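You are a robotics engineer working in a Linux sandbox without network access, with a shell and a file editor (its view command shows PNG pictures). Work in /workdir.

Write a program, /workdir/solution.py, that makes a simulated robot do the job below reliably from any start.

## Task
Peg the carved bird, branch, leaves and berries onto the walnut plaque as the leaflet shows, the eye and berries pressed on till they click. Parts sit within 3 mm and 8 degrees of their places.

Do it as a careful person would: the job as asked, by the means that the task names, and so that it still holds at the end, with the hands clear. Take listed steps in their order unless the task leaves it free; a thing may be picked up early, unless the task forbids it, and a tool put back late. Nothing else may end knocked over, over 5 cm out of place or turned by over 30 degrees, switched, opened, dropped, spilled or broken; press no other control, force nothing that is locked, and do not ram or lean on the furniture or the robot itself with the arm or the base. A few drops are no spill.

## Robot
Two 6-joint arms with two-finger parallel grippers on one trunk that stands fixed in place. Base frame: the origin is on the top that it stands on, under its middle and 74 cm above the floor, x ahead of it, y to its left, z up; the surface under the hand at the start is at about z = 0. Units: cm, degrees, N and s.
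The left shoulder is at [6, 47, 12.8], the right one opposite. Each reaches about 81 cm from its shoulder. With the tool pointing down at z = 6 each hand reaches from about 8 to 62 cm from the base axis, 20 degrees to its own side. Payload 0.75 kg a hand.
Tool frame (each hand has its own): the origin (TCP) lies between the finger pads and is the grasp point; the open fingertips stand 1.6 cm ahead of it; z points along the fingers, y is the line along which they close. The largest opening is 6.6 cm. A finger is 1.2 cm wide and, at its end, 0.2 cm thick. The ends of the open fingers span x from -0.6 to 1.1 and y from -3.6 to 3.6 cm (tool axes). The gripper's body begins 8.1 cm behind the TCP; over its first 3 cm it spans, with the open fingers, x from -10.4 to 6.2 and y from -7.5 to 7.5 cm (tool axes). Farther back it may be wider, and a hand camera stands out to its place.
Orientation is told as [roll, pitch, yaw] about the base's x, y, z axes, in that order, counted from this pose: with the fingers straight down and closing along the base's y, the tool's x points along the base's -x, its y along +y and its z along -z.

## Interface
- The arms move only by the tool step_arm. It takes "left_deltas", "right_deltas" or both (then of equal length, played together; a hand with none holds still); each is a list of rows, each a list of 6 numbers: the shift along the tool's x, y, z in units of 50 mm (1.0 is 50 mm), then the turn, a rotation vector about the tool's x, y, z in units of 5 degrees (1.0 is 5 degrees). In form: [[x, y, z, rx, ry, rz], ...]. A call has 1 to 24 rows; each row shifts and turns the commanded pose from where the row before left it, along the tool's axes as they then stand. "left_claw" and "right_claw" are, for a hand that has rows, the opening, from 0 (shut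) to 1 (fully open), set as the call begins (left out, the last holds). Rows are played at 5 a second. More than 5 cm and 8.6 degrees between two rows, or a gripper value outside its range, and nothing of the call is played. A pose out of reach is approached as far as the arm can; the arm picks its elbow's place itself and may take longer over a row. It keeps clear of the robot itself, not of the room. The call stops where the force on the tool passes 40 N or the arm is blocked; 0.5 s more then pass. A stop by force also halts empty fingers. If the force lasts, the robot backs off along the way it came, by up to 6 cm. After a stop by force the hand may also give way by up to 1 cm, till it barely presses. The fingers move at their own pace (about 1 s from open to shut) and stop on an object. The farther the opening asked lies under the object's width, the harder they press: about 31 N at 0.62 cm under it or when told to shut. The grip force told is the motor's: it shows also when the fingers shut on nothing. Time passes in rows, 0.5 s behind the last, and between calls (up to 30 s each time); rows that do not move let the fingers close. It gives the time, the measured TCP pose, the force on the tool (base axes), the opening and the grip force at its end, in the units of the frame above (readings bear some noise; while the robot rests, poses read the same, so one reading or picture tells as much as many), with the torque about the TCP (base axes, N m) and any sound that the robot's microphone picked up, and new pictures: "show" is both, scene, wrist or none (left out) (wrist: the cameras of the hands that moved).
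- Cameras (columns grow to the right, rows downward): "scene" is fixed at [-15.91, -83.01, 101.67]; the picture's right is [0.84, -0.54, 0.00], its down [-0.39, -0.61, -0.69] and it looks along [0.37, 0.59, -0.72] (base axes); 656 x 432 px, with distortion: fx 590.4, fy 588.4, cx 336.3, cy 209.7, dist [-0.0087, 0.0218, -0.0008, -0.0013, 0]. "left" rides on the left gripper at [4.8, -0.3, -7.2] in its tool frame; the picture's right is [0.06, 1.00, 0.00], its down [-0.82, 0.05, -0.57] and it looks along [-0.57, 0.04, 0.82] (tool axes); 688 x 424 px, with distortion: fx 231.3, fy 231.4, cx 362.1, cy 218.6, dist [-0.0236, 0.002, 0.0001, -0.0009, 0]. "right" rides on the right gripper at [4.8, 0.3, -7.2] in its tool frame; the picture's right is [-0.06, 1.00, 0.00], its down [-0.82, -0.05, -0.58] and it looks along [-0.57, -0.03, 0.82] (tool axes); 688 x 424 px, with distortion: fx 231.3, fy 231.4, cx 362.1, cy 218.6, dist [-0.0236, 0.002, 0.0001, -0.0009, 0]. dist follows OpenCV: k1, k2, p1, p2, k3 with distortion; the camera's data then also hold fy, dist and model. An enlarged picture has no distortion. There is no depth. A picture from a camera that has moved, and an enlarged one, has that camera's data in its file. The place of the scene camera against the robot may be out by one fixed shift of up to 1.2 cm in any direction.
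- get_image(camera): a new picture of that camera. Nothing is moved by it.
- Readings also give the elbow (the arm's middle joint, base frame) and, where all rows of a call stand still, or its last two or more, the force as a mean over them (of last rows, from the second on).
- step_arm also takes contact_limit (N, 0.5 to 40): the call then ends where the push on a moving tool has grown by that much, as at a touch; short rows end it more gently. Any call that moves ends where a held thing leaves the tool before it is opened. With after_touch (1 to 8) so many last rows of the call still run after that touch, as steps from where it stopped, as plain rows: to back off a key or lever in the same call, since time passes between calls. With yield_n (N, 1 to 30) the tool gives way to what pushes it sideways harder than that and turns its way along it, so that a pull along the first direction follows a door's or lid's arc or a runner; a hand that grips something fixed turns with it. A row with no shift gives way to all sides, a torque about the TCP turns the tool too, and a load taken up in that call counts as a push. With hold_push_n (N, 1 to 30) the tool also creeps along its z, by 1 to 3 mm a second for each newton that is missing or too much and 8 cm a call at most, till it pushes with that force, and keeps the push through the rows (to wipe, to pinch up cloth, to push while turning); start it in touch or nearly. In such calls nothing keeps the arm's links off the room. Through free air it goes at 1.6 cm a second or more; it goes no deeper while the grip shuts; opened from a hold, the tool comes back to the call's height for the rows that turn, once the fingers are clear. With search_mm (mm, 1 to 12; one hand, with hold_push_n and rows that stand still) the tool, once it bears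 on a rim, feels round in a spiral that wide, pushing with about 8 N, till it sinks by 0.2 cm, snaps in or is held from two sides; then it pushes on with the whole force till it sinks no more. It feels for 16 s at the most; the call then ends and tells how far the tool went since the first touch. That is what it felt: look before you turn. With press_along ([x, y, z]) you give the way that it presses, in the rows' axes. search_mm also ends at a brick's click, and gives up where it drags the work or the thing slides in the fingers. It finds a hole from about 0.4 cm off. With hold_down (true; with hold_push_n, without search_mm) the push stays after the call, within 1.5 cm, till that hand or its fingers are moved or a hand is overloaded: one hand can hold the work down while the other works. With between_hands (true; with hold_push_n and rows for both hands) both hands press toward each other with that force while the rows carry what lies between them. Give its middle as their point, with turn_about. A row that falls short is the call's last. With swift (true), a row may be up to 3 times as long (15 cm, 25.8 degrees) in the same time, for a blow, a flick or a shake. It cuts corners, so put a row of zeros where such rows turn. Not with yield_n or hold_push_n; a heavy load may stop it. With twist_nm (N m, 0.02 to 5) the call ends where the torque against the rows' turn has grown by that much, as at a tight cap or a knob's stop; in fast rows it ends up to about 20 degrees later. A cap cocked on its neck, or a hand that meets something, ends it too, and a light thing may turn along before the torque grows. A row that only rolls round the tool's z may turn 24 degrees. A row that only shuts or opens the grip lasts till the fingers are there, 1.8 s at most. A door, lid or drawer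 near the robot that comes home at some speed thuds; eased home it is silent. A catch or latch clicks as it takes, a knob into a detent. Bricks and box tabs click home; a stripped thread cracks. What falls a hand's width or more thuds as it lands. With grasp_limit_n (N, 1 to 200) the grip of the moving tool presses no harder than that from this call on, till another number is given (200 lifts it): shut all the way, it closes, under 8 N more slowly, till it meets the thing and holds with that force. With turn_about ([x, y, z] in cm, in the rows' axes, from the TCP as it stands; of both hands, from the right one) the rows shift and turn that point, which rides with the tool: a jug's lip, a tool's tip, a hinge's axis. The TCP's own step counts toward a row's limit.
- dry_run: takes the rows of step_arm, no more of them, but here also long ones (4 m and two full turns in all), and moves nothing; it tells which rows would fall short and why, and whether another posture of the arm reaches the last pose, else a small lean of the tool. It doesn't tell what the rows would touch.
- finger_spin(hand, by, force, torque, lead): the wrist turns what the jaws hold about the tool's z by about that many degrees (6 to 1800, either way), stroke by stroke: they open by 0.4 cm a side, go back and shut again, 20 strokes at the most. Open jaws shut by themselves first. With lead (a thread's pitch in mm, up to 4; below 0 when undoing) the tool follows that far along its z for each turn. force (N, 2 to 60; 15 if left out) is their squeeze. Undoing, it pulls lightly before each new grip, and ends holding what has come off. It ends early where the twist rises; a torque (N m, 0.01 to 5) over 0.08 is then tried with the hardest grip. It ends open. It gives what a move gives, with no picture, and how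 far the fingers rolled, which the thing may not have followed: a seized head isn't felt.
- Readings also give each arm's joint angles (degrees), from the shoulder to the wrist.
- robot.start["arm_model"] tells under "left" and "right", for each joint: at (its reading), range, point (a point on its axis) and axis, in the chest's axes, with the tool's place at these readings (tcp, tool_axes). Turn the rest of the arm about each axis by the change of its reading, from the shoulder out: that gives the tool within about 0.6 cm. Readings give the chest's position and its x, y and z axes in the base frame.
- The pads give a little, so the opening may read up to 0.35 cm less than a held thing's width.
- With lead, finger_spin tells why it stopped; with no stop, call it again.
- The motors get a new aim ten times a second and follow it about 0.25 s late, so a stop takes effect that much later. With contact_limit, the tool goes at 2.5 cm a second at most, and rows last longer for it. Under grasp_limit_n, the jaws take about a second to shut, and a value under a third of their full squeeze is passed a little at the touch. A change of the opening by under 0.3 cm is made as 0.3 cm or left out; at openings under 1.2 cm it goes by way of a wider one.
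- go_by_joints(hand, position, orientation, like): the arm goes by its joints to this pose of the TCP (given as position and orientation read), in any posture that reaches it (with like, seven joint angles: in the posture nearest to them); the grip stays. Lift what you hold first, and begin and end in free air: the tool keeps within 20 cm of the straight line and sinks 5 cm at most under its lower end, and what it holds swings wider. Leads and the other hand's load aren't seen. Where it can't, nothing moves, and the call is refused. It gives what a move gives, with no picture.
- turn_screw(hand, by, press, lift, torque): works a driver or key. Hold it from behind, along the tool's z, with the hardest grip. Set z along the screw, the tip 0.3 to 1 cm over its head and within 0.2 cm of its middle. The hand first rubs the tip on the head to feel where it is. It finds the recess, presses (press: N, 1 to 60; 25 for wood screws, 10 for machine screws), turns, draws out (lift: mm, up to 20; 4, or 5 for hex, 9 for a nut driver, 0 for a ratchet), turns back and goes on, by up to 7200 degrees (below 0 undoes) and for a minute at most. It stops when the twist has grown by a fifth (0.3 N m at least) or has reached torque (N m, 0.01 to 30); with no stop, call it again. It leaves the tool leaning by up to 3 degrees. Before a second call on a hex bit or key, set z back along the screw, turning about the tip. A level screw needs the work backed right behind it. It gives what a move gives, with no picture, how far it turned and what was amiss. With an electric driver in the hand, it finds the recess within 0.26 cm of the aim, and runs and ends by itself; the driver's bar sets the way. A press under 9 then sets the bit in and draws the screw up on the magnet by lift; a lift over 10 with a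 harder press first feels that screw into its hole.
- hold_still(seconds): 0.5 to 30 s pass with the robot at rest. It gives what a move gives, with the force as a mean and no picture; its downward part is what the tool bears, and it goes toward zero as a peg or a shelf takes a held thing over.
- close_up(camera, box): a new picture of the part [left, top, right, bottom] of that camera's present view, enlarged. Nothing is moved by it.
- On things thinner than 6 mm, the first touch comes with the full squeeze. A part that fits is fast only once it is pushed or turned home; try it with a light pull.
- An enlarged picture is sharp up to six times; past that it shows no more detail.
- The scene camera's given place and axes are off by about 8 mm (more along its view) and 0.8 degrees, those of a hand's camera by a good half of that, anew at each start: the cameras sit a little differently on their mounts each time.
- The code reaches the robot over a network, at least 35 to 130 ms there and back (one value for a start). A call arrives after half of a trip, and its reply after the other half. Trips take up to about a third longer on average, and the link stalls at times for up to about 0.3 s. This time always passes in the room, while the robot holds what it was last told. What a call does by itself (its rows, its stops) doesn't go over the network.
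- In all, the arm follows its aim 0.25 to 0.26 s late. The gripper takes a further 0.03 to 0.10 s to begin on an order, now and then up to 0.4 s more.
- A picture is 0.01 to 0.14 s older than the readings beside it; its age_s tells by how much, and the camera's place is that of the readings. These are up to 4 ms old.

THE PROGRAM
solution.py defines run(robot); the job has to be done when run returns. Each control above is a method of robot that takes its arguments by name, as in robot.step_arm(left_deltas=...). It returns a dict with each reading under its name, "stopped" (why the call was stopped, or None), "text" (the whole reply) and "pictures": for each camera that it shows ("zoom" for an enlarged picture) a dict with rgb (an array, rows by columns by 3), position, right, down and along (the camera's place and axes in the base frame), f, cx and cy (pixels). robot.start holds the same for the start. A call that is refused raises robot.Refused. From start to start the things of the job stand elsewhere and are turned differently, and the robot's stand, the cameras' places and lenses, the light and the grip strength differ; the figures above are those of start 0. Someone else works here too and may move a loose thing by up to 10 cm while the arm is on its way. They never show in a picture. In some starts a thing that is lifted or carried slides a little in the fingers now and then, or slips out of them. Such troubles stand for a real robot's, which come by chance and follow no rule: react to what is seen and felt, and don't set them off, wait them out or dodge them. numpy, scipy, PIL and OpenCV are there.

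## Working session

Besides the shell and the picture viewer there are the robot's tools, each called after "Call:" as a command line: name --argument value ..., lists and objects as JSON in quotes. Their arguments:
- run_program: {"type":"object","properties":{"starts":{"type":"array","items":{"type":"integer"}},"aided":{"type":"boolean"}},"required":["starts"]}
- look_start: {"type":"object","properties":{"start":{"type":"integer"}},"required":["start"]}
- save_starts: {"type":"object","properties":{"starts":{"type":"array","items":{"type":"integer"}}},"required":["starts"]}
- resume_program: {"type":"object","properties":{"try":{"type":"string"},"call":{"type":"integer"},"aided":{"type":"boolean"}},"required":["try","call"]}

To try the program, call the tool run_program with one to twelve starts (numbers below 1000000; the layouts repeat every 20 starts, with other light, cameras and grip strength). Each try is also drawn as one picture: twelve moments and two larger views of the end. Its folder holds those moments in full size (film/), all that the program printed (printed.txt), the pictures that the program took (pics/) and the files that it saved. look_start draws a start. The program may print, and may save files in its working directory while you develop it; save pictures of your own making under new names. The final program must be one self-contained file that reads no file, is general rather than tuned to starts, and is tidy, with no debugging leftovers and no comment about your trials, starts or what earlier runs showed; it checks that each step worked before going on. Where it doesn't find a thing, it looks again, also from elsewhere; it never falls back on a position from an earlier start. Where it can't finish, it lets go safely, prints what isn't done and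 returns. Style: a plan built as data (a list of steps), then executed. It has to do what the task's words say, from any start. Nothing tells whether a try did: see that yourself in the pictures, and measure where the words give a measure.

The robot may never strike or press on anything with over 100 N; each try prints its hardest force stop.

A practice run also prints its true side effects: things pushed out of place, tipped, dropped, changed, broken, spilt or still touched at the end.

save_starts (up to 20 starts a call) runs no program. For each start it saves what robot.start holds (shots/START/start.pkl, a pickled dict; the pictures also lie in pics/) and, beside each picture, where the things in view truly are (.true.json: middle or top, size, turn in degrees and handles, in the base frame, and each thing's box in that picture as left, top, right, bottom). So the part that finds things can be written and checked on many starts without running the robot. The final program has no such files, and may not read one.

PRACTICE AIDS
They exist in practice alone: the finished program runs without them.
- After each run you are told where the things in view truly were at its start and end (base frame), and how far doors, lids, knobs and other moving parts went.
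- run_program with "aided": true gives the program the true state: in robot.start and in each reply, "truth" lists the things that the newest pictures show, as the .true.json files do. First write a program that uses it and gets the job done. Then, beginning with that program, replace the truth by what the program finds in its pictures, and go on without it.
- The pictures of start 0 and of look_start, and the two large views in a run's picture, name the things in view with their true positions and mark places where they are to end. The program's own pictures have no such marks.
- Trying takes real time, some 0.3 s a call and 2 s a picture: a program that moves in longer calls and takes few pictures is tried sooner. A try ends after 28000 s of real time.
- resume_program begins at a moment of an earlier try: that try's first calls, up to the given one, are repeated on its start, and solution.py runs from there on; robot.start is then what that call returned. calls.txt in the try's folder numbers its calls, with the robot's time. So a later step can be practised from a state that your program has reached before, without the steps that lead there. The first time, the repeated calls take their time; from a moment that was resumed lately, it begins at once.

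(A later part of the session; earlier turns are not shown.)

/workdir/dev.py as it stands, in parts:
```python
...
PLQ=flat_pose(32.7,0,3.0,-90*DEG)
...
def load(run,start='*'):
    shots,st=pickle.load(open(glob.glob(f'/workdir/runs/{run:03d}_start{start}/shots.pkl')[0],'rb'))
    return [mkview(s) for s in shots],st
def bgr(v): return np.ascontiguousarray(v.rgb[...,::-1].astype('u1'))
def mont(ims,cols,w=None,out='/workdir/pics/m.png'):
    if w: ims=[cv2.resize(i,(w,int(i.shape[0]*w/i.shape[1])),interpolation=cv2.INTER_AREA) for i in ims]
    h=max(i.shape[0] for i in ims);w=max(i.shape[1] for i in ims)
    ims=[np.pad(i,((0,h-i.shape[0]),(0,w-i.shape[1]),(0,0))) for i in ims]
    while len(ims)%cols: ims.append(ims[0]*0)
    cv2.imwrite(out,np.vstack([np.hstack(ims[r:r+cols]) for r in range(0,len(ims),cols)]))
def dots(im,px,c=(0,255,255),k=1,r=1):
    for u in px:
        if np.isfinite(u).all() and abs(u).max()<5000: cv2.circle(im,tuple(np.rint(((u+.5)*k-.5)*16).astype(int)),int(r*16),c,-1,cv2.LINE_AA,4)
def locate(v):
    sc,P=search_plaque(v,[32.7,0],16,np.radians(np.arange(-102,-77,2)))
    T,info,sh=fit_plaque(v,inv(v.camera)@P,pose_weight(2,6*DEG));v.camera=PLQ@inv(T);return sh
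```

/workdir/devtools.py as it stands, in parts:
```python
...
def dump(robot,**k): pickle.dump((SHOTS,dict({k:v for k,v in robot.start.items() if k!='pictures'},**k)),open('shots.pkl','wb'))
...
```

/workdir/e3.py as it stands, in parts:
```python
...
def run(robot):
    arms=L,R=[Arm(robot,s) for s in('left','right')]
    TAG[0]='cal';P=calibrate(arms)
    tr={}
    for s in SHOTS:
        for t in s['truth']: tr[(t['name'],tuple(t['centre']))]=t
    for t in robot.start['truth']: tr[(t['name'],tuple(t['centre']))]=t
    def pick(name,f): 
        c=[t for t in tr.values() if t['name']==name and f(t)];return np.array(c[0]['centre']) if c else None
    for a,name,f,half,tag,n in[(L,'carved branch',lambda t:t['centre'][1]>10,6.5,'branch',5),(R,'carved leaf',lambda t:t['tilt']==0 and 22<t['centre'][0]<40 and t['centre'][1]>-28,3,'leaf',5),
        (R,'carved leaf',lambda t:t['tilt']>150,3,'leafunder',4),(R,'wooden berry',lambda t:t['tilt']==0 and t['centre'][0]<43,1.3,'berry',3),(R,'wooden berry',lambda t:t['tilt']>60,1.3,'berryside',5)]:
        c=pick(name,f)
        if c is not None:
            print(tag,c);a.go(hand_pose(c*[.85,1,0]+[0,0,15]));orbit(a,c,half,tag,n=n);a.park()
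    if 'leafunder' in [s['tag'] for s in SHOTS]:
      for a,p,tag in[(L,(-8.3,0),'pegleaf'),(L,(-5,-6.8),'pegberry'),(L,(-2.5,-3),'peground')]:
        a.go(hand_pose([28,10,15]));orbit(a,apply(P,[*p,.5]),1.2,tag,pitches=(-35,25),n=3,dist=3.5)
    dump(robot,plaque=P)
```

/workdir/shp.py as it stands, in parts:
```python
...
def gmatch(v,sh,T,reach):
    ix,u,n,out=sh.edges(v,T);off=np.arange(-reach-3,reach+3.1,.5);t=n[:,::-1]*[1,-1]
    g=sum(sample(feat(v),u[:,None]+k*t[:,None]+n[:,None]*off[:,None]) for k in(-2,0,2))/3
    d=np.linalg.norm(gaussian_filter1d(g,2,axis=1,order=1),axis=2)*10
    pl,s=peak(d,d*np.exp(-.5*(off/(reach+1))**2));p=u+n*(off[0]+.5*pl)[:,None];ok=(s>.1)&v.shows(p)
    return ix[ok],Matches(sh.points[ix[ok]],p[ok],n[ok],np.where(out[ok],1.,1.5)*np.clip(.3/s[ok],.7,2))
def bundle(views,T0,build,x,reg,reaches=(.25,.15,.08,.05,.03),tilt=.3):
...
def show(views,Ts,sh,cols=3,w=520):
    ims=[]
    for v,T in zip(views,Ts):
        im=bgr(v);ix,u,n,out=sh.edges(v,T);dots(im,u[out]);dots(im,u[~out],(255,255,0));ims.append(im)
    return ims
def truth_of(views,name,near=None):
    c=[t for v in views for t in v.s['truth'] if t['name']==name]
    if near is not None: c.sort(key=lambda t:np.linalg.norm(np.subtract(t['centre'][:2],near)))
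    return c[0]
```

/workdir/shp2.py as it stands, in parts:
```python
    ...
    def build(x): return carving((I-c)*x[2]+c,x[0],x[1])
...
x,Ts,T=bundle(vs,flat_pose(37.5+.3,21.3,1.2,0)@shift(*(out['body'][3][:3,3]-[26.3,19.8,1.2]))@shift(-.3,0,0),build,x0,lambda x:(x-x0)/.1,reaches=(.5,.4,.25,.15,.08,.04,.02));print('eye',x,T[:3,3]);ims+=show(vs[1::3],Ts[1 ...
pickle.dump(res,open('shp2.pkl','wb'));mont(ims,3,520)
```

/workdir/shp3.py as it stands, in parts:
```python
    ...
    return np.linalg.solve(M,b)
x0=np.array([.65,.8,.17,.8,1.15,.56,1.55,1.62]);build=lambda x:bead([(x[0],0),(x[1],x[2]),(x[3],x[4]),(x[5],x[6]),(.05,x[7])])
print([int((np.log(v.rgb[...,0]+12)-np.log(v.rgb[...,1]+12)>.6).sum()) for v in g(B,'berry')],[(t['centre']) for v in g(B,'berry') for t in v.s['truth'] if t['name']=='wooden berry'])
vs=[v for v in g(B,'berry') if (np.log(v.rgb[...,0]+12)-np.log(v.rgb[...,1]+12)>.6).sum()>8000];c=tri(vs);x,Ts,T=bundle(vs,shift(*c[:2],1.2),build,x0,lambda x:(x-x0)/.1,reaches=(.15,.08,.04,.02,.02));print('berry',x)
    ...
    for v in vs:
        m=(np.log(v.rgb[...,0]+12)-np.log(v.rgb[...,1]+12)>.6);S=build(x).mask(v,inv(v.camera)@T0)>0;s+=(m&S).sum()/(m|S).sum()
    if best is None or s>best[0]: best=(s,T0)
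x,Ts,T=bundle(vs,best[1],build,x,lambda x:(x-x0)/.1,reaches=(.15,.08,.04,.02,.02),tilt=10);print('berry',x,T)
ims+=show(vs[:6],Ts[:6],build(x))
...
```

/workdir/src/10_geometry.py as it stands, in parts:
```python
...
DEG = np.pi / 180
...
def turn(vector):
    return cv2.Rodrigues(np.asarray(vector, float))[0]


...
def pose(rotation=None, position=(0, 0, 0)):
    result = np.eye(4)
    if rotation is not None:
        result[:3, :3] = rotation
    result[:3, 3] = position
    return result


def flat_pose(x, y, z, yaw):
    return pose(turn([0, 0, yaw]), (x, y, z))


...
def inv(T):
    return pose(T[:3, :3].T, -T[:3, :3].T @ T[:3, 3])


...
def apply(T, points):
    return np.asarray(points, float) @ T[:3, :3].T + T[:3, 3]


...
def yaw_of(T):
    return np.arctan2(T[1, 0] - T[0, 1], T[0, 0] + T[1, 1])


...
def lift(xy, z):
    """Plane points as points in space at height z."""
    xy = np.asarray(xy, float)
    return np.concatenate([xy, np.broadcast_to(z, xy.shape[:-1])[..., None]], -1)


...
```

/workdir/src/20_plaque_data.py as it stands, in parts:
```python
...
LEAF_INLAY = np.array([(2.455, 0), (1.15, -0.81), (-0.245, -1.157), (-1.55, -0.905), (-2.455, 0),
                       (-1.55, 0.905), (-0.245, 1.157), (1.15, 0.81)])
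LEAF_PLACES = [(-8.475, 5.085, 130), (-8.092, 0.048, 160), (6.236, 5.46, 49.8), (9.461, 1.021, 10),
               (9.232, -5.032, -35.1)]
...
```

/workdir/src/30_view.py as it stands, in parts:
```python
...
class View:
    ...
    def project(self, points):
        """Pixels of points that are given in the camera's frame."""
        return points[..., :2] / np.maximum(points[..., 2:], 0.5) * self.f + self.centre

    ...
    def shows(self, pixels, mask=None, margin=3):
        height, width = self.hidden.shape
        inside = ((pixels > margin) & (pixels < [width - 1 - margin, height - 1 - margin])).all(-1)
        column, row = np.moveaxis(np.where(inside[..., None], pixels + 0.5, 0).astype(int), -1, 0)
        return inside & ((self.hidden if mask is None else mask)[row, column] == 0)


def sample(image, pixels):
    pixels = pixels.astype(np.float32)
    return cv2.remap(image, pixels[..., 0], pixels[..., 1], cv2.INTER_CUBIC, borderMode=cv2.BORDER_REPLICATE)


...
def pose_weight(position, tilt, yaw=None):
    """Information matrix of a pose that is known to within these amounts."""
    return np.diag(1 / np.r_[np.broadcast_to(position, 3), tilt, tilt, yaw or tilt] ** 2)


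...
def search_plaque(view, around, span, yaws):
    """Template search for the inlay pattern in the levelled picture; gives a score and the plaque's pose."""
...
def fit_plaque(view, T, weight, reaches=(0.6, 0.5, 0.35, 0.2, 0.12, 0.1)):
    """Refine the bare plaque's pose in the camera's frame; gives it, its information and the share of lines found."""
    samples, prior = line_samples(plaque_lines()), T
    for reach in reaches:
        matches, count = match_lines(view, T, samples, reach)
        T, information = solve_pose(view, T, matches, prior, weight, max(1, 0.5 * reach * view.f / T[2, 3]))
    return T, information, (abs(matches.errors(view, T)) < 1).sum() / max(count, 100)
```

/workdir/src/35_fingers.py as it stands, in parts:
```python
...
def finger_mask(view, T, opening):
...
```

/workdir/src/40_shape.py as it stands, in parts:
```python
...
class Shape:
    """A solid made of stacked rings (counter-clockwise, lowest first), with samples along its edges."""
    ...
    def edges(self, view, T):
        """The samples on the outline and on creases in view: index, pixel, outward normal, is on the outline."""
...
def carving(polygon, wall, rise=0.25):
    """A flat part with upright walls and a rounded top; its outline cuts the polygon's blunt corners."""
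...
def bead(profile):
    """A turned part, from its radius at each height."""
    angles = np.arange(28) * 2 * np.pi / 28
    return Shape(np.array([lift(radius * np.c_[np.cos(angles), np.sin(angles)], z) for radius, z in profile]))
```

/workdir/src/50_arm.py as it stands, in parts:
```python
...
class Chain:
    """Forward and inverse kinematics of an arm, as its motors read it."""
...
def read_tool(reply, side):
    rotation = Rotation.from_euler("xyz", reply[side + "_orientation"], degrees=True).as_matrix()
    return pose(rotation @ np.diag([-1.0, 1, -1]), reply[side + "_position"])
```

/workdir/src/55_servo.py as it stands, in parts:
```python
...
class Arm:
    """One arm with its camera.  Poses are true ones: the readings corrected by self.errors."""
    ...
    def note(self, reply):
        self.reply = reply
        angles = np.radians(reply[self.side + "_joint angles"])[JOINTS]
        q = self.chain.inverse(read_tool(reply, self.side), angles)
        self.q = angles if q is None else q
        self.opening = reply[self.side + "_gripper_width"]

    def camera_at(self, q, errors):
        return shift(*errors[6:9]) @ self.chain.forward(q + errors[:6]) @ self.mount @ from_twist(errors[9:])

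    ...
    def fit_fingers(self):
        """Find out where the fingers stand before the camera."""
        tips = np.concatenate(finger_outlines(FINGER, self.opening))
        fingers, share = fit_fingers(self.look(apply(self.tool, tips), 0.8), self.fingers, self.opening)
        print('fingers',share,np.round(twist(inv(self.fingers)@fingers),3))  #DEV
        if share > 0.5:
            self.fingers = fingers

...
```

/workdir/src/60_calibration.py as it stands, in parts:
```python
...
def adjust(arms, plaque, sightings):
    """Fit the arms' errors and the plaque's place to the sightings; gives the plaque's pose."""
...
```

Call:
resume_program --try "011_start2" --call 120

```text
start 2: the program ran to its end; ended at 217 s after 0 calls; force stops 0; side effects: none; picture: runs/016_start2/film.png
truly, at the start (base frame, cm): carved branch middle [49.3, 17.9, 2.0], turned 76.0 degrees; carved bird body middle [14.8, 5.6, 1.2], turned 94.0 degrees; carved tail middle [25.9, 29.4, 2.0], turned -44.0 degrees; carved wing middle [51.1, 28.4, 1.9], turned 67.0 degrees; carved leaf middle [15.8, -16.6, 0.8], turned 129.0 degrees; carved leaf middle [25.1, -22.9, 2.0], turned 105.0 degrees; carved leaf middle [16.5, -6.0, 0.8], turned -72.0 degrees; carved leaf middle [26.7, -30.3, 2.0], turned -85.0 degrees; carved leaf middle [49.2, -6.8, 2.0], turned 8.0 degrees; eye bead middle [39.6, 15.7, 1.7], turned -104.0 degrees; wooden berry middle [50.7, -17.2, 2.0], turned -101.0 degrees; wooden berry middle [41.6, -29.5, 2.0], turned -164.0 degrees; wooden berry middle [48.0, -31.2, 2.0], turned -54.0 degrees; walnut plaque middle [32.7, 0.0, 2.6], turned -90.0 degrees; bird plaque project board middle [36.2, 0.0, 1.0], turned -90.0 degrees; leaflet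 middle [63.5, 0.0, 13.3], turned -90.0 degrees
truly, at the end (base frame, cm): carved branch middle [49.3, 17.9, 2.0], turned 76.0 degrees; carved bird body middle [14.8, 5.6, 1.2], turned 94.0 degrees; carved tail middle [25.9, 29.4, 2.0], turned -44.0 degrees; carved wing middle [51.1, 28.4, 1.9], turned 67.0 degrees; carved leaf middle [15.8, -16.6, 0.8], turned 129.0 degrees; carved leaf middle [25.1, -22.9, 2.0], turned 105.0 degrees; carved leaf middle [16.5, -6.0, 0.8], turned -72.0 degrees; carved leaf middle [26.7, -30.3, 2.0], turned -85.0 degrees; carved leaf middle [49.2, -6.8, 2.0], turned 8.0 degrees; wooden berry middle [50.7, -17.2, 2.0], turned -101.0 degrees; wooden berry middle [41.6, -29.5, 2.0], turned -164.0 degrees; wooden berry middle [48.0, -31.2, 2.0], turned -54.0 degrees; duster middle [28.5, -44.2, 1.9], its own corners [[37.2, -44.5, 0.1], [25.9, -50.6, 0.1], [28.7, -39.4, 0.1], [35.0, -42.8, 3.6]], 17% lying open; walnut plaque middle [32.7, 0.0, 2.6], turned -90.0 degrees; bird plaque project board middle [36.2, 0.0, 1.0], turned -90.0 degrees; leaflet middle [63.8, -6.1, 13.3], turned -89.0 degrees
['time_s: 216.5', 'right_position: [39.12, -24.69, 18.02]', 'right_orientation: [3.8, 6.8, 27.0]', 'right_contact_force: [16.6, 12.0, 3.8]', 'right_torque: [-0.06, 0.34, -0.03]', 'right_gripper_width: 6.61', 'right_finger_force: 0.1', 'right_joint angles: [31.8, 12.5, 0.0, 83.3, 4.4, 90.8, 4.8]', 'right_elbow: [16.39, -40.51, 40.8]', "right joints allow a turn about the tool's z of: [170.0, -180.0]"]
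```

```bash
cd /workdir && python3 - <<'E'
s=open('shp3.py').read()
s=s.replace("x0=np.array([.65,.8,.17,.8,1.15,.56,1.55,1.62])","x0=np.array([.68,.8,.2,.8,1.05,.6,1.48,1.6])")
s=s.replace("ims=[]\n","ims=[]\nfor v in B+C:\n    if v.tag.startswith('berry'): L=np.log(v.rgb+12);v.ft=np.dstack([L.mean(2)*.1,(L[...,0]-L[...,1])*1.5,L[...,0]*0]).astype('f4')\n")
s=s.replace("build,x,lambda x:(x-x0)/.1,reaches=(.15,.08,.04,.02,.02),tilt=10)","build,x0,lambda x:(x-x0)/.03,reaches=(.15,.08,.06,.04,.03,.02,.02),tilt=10)")
s=s.replace("S=build(x).mask","S=build(x0).mask").replace("print([int(","0 and print([int(")
open('shp3.py','w').write(s)
E
python3 shp3.py
```

```text
res [0.121 0.297] part [ 0.025  0.047  0.001 -0.002  0.002 -0.05 ] cam sd [0.001 0.    0.002 0.    0.    0.   ]
berry [0.701 0.801 0.185 0.82  1.07  0.621 1.494 1.6  ]
res [0.261 0.709] part [ 0.089 -0.008  0.047 -0.022  0.008 -0.031] cam sd [0.022 0.027 0.019 0.001 0.001 0.   ]
berry [0.693 0.796 0.199 0.797 1.054 0.6   1.462 1.531] [[ -0.003   0.363  -0.932  56.863]
 [  0.032  -0.931  -0.363 -26.841]
 [ -0.999  -0.031  -0.008   1.022]
 [  0.      0.      0.      1.   ]]
```

View /workdir/pics/m.png

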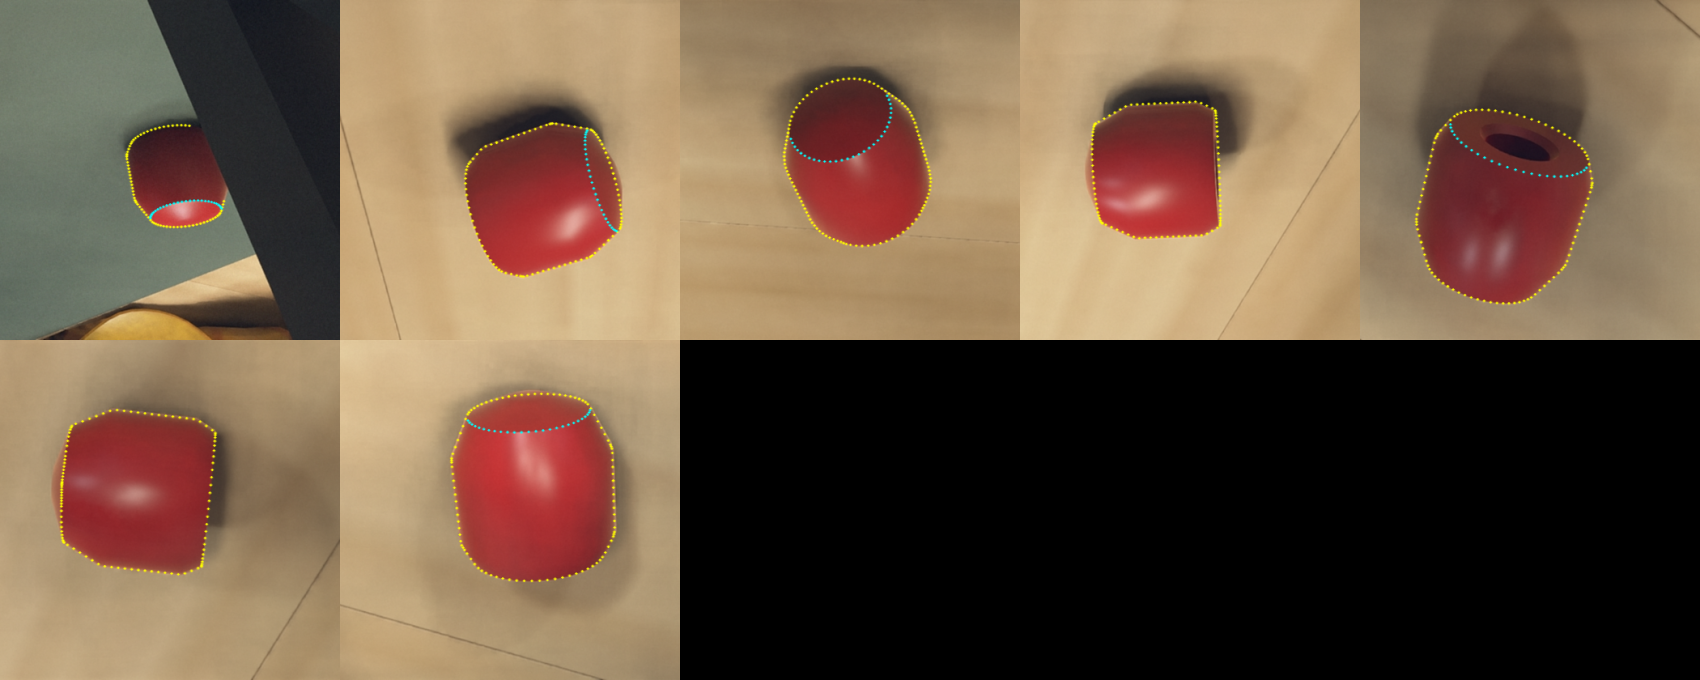

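```bash
cd /workdir && cat > shp4.py <<'E'
from shp import *
A,sa=load(12,6);B,sb=load(11,2);F,_=load(5,6)
g=lambda V,t:[v for v in V if v.tag==t]
def sq(w,h,c,ch): 
    o=np.array([(1,1),(-1,1),(-1,-1),(1,-1)])*.5;return Shape(np.array([lift(o*w,0),lift(o*w,h-ch),lift(o*(w-2*c),h)]))
def rd(w,h,c,ch): return bead([(w/2,0),(w/2,h-ch),(w/2-c,h)])
def fixed(vs,Ts,x,build,place,reaches,sig):
    x0=x.copy()
    for reach in reaches:
        sh=build(x);ms=[]
        for v,T in zip(vs,Ts):
            X=T@place(x)
            if X[2,3]>2 and len(sh.edges(v,X)[0])>5: ms.append((v,T,*gmatch(v,sh,X,max(1.2,reach*v.f/X[2,3]))))
        a,b,t=sh.dev
        def f(x):
            c=build(x).corners;P=apply(place(x),c[a]+(c[b]-c[a])*t[:,None])
            return np.concatenate([((M.pixels-v.project(apply(T,P[ix])))*M.normals).sum(1)/M.sigmas for v,T,ix,M in ms]+[(x-x0)/sig])
        r=least_squares(f,x,loss='cauchy',f_scale=max(.5,reach*10),max_nfev=6);x=r.x
    return x,np.median(abs(r.fun))
F=g(F,'plaque');print([round(v.f) for v in F])
for v in F: locate(v)
Ts=[inv(v.camera)@PLQ for v in F]
for v in g(A,'cal')+g(B,'cal'):
    if v.f<300:
        T,info,sh=fit_plaque(v,inv(v.camera)@(sa if v in A else sb)['plaque'],pose_weight(1,2*DEG));F.append(v);Ts.append(T)
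ims=[]
pegs=[('leaf',*apply(flat_pose(x,y,0,a*DEG),[-.2,0,0])[:2],a) for x,y,a in LEAF_PLACES]+[('tail',2.2,-5.,0),('br',-8.9,-4.1,None),('br',-2.5,-3.,None),('bo',-1.9,5.,None),('bo',.2,.2,None),('be',-5,-6.8,None),('be',4.8,1.3,None),('be',5.4,-2.2,None)]
s=np.arange(-13,13,.02);G=lift(np.stack(np.meshgrid(s,-s[200:-200]),-1),.85)
im=np.median([sample(v.rgb,v.project(apply(T,G))) for v,T in list(zip(F,Ts))[:13]],0);L=cv2.GaussianBlur(im[...,0],(0,0),8)
for n,x,y,a in pegs:
    u=np.array([(x+13)*50,(9-y)*50]).astype(int);w=L[u[1]-35:u[1]+35,u[0]-35:u[0]+35];k=np.unravel_index(w.argmax(),w.shape);x=(u[0]-35+k[1])/50-13;y=9-(u[1]-35+k[0])/50
    x0=np.array([x,y,(a or 0)*DEG,.7 if a is not None else .6,.9,.1,.1]);mk=sq if a is not None else rd
    r,e=fixed(F,Ts,x0,lambda x:mk(*x[3:]),lambda x:flat_pose(x[0],x[1],0,x[2]),(.2,.12,.08,.05),np.array([1,1,.1 if a is not None else .001,.1,.1,.005,.005]))
    rel=''
    if n=='leaf':
        p=min(LEAF_PLACES,key=lambda p:np.hypot(p[0]-x,p[1]-y));rel=apply(inv(flat_pose(p[0],p[1],0,p[2]*DEG)),[*r[:2],0])
    print(n,r[:2],round(r[2]/DEG,1),r[3:],round(e,2),rel)
res=pickle.load(open('shp2.pkl','rb'));vs=g(A,'body');Tb=res['body'][0]
for n,x0,mk in(('wingpeg',[.4,1.65,0,1.6,.7,.7,.1,.1],sq),('eyepeg',[-1.65,6.45,0,1.6,.42,.6,.07,.07],rd)):
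    r,e=fixed(vs,Tb,np.array(x0),lambda x:mk(*x[4:]),lambda x:flat_pose(x[0],x[1],x[3],x[2]),(.2,.12,.08,.05,.03),np.array([1,1,.1,.2,.1,.1,.05,.05]));print(n,r,e)
    for v,T in list(zip(vs,Tb))[1:14:3]:
        X=T@flat_pose(r[0],r[1],r[3],r[2]);u=v.project(X[:3,3]).astype(int);im=cv2.resize(bgr(v),None,fx=3,fy=3,interpolation=cv2.INTER_CUBIC);dots(im,mk(*r[4:]).edges(v,X)[1],k=3)
        ims.append(cv2.getRectSubPix(im,(300,300),(float(u[0]*3),float(u[1]*3))))
# leaf hole
vs=g(B,'leafunder')[:10];t=truth_of(vs,'carved leaf',(16.5,-6));print(t);sh=carving(LEAF_INLAY,1.1);best=None
for yaw in(t['yaw'],):
    T0=flat_pose(16.5,-6,1.5,yaw*DEG)@pose(turn([np.pi,0,0]));x,Tl,T=bundle(vs,T0,lambda x:sh,np.zeros(1),lambda x:x,reaches=(.6,.5,.3,.15,.08,.04),tilt=5)
def hole(x):
    o=np.array([(1,1),(-1,1),(-1,-1),(1,-1)])*.5;return Shape(np.array([lift(o*x[3],0),lift(o*x[3],.001)]))
r,e=fixed(vs,Tl,np.array([-.2,0,0,.78]),hole,lambda x:flat_pose(x[0],x[1],0,x[2]),(.2,.1,.05,.03),np.ones(4));print('hole',r,e,T)
ims+=[cv2.resize(i[:,134:554],(300,300)) for i in show(vs[:5],Tl,sh)]
mont(ims,5)
E
python3 shp4.py
```

```text
[365, 365, 365, 365, 365, 365, 365, 365, 365, 365, 365, 365, 365]
leaf [-8.439  5.039] 130.7 [ 0.678  0.793 -0.032  0.1  ] 0.31 [-0.059  0.002  0.   ]
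leaf [-8.051  0.028] 160.1 [ 0.696  0.799 -0.022  0.021] 0.27 [-0.045  0.005  0.   ]
leaf [6.207 5.426] 49.0 [ 0.691  0.794 -0.022  0.1  ] 0.29 [-0.045  0.     0.   ]
leaf [9.405 1.014] 9.9 [ 0.69   0.791 -0.022  0.101] 0.24 [-0.057  0.003  0.   ]
leaf [ 9.192 -5.002] -35.3 [ 0.69   0.965 -0.103  0.191] 0.51 [-0.05   0.002  0.   ]
tail [ 2.171 -4.789] -0.2 [ 0.697  0.778 -0.021  0.249] 0.3 
br [-8.658 -4.177] 0.0 [ 0.593  0.784 -0.006  0.1  ] 0.24 
br [-2.439 -3.029] 0.0 [0.588 0.874 0.058 0.093] 0.3 
bo [-1.811  4.884] -0.0 [ 0.561  0.839 -0.925  0.095] 0.69 
bo [0.179 0.225] -0.0 [ 0.579  0.772  0.015 -0.013] 0.25 
be [-5.058 -6.785] -0.0 [ 0.593  0.786 -0.007  0.1  ] 0.29 
be [4.697 1.224] -0.0 [ 0.575  0.775 -0.012  0.1  ] 0.34 
be [ 5.387 -2.185] -0.0 [ 0.59   0.777 -0.009  0.083] 0.34 
wingpeg [ 0.269  1.726 -0.004  1.568  0.69   0.627 -0.003  0.129] 0.28729090971405125
eyepeg [-1.718  6.343 -0.098  1.572  0.377  0.441 -0.006  0.25 ] 0.3018835602808427
{'name': 'carved leaf', 'centre': [16.5, -6.0, 0.8], 'size': [4.9, 2.3, 1.5], 'yaw': -72.0, 'tilt': 180, 'foot_top_z': [0.0, 1.5]}
res [0.168 0.368] part [ 0.221 -0.072  0.082  0.001  0.005  0.007] cam sd [0.034 0.022 0.021 0.001 0.002 0.001]
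hole [-0.047  0.003  0.001  0.744] 0.3858452242647378 [[ 0.303 -0.953  0.003 16.637]
 [-0.953 -0.303 -0.005 -6.187]
 [ 0.005 -0.001 -1.     1.418]
 [ 0.     0.     0.     1.   ]]
```

View /workdir/pics/m.png

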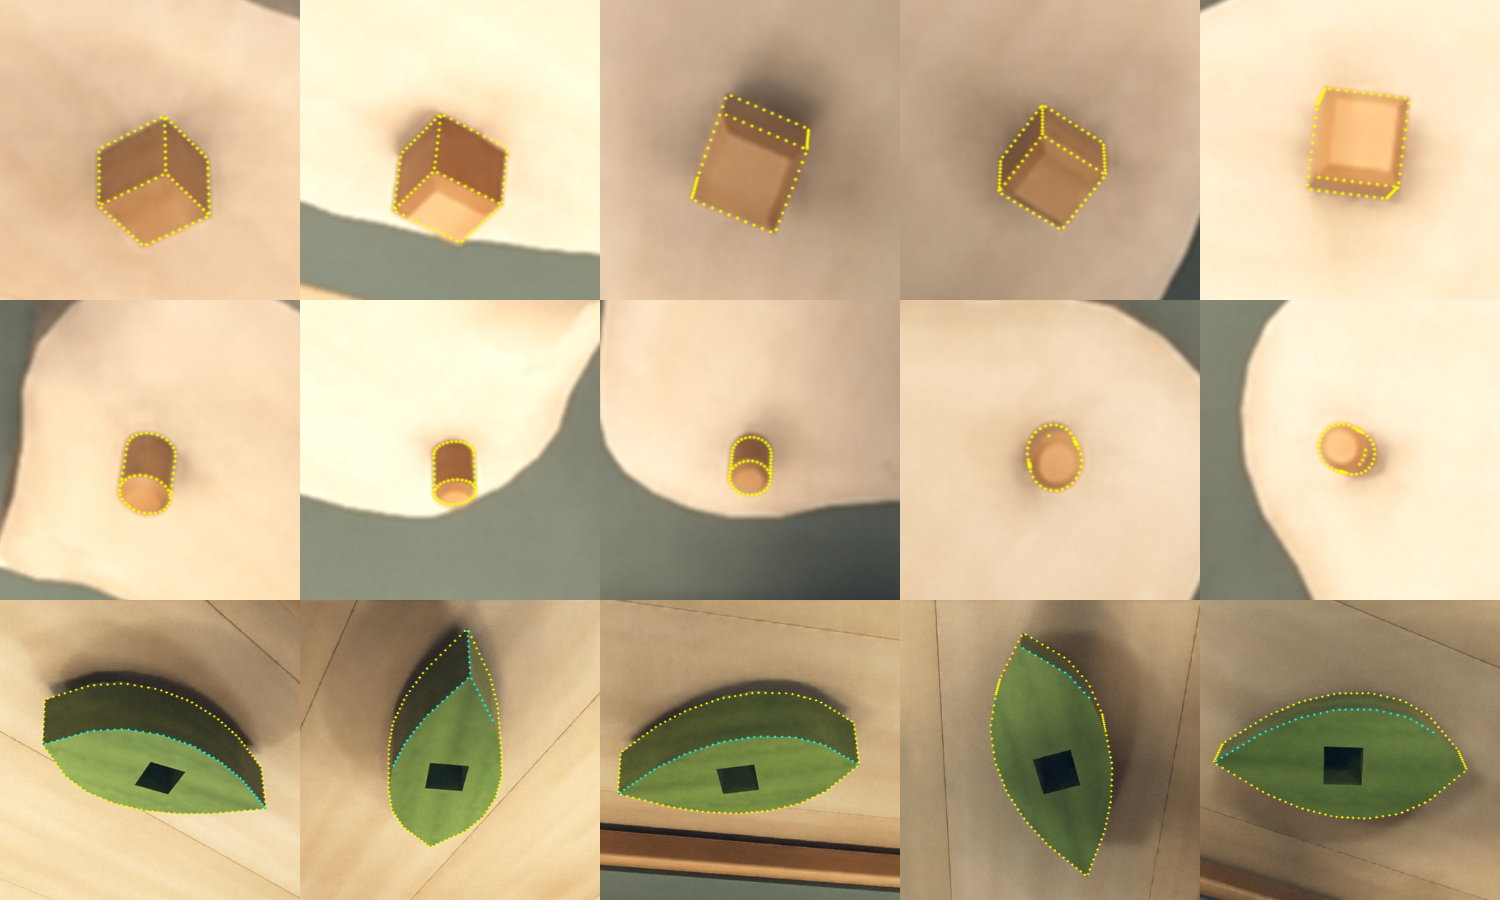

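```bash
cd /workdir && cat > prep7.py <<'E'
from dev import *
import types
out=[]
for s0 in(0,1,2,7,9,13,16,34):
    vs,st=load(7,s0);arms={}
    for h in('left','right'):
        a=Arm.__new__(Arm);a.side=h;a.chain=Chain(st,h);v=[v for v in vs if v.hand==h][0];a.mount=inv(read_tool(v.s['read'],h))@v.read;a.errors=np.zeros(15);a.fingers=inv(a.mount);arms[h]=a
        v=[v for v in vs if v.hand==h and v.tag=='finger'][0];a.fingers,_=fit_fingers(v,a.fingers,6.61)
    S=[]
    for v in vs:
        a=arms[v.hand];a.note(v.s['read']);v.q=a.q
        if v.tag=='cal':
            v.hidden=finger_mask(v,a.fingers,6.61)
            sc,P=search_plaque(v,[32.7,0],18,np.radians(np.arange(-102,-77,2)));T,info,sh=fit_plaque(v,inv(v.camera)@P,pose_weight(2,6*DEG))
            if sh>.5: S.append((a,a.q,T,np.linalg.inv(np.linalg.cholesky(np.linalg.inv(info)+np.linalg.inv(pose_weight(.03,.1*DEG))))))
    P=adjust(list(arms.values()),PLQ,S);print(s0,len(S),P[:2,3],yaw_of(P)/DEG)
    shots=[]
    for v in vs:
        a=arms[v.hand];s=dict(v.s);s.update(camera=PLQ@inv(P)@a.camera_at(v.q,a.errors),fingers=a.fingers,opening=v.s['read'][v.hand+'_gripper_width']);shots.append(s)
    import os;os.makedirs(f'runs/900_start{s0}',exist_ok=True);pickle.dump((shots,dict(st,plaque=PLQ)),open(f'runs/900_start{s0}/shots.pkl','wb'))
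E
python3 prep7.py && cat > t.py <<'E'
from dev import *
col={'carved branch':(0,200,255),'carved bird body':(255,255,255),'carved tail':(0,100,255),'carved wing':(255,0,255),'carved leaf':(0,255,0),'eye bead':(255,255,0),'wooden berry':(0,0,255),'mat':(120,120,120),'table':(255,120,0),'plaque':(60,90,140)}
im=np.zeros((700,1400,3),'u1');im2=np.zeros((600,1400,3),'u1')
for s0 in(0,1,2,7,9,13,16,34):
    vs,st=load(900,s0)
    for v in vs:
        if v.tag!='survey': continue
        L=np.log(cv2.GaussianBlur(v.rgb,(0,0),.7)+8);C=np.dstack([L[...,0]-L[...,1],L[...,1]-L[...,2],L[...,1]])
        def at(P):
            X=apply(inv(v.camera),P);u=v.project(X);ok=v.shows(u)&(X[:,2]>3);u=np.rint(u[ok]).astype(int);return C[u[:,1],u[:,0]]
        R=np.random.rand(1500,2);mat=lift(R*[30,70]+[21,-35],1.2);mat=mat[abs(mat[:,1])>16];m=at(mat);ref=np.median(m,0)
        if v is [w for w in vs if w.tag=='survey'][0] or v is [w for w in vs if w.tag=='survey'][5]: print(s0,v.hand,ref)
        tb=lift(np.random.rand(300,2)*[50,90]+[8,-45],0);tb=tb[(abs(tb[:,1])>38)&(tb[:,1]>0)|(tb[:,0]<13)&(abs(tb[:,1])>12)]
        G={'mat':m[:40],'table':at(tb),'plaque':at(lift(np.random.rand(40,2)*[16,22]+[25,-11],3))}
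        for t in v.s['truth']:
            if t['name'] in col:
                r=.15 if t['size'][0]<2 else .4;G.setdefault(t['name'],np.zeros((0,3)));G[t['name']]=np.r_[G[t['name']],at(t['centre']+np.c_[np.random.randn(6,2)*r*.6,np.full(6,.5)])]
        for k,c in G.items():
            c=c-ref;dots(im,np.c_[c[:,0]*700+200,500-c[:,1]*450],col[k],r=1.3);dots(im2,np.c_[c[:,0]*700+200,250-c[:,2]*200],col[k],r=1.3)
for x in np.arange(-.2,1.7,.2):
    for I in(im,im2): cv2.line(I,(int(x*700+200),0),(int(x*700+200),700),(50,50,50));cv2.putText(I,f'{x:.1f}',(int(x*700+200),14),0,.45,(255,255,255))
for y in np.arange(-.4,1.1,.2): cv2.line(im,(0,int(500-y*450)),(1400,int(500-y*450)),(50,50,50));cv2.putText(im,f'{y:.1f}',(2,int(500-y*450)),0,.45,(255,255,255))
for y in np.arange(-1.5,1.1,.5): cv2.line(im2,(0,int(250-y*200)),(1400,int(250-y*200)),(50,50,50));cv2.putText(im2,f'{y:.1f}',(2,int(250-y*200)),0,.45,(255,255,255))
cv2.imwrite('pics/m.png',np.vstack([im,im2]))
E
python3 t.py
```

```text
0 10 [32.343  0.049] -89.65229869059084
1 10 [32.609  0.418] -89.44344896168627
2 10 [33.034 -0.154] -90.48562031710998
7 10 [32.349 -0.035] -89.5405901924158
9 10 [32.771  0.109] -86.7095749050953
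13 10 [32.603 -0.184] -90.0595443940873
16 10 [32.863  0.173] -89.5713373375173
34 10 [32.057 -0.328] -90.56974507132641
0 left [-0.047  0.13   4.607]
0 right [-0.088  0.116  4.978]
1 left [-0.089  0.111  4.9  ]
1 right [-0.084  0.112  4.989]
2 left [-0.07   0.13   4.751]
2 right [-0.079  0.134  4.983]
7 left [-0.086  0.1    4.806]
7 right [-0.118  0.102  4.954]
9 left [-0.09   0.052  4.755]
9 right [-0.114  0.057  4.732]
13 left [-0.093  0.134  4.702]
13 right [-0.047  0.205  4.97 ]
16 left [-0.112  0.089  4.894]
16 right [-0.068  0.12   5.165]
34 left [-0.054  0.095  4.574]
34 right [-0.063  0.112  4.95 ]
```

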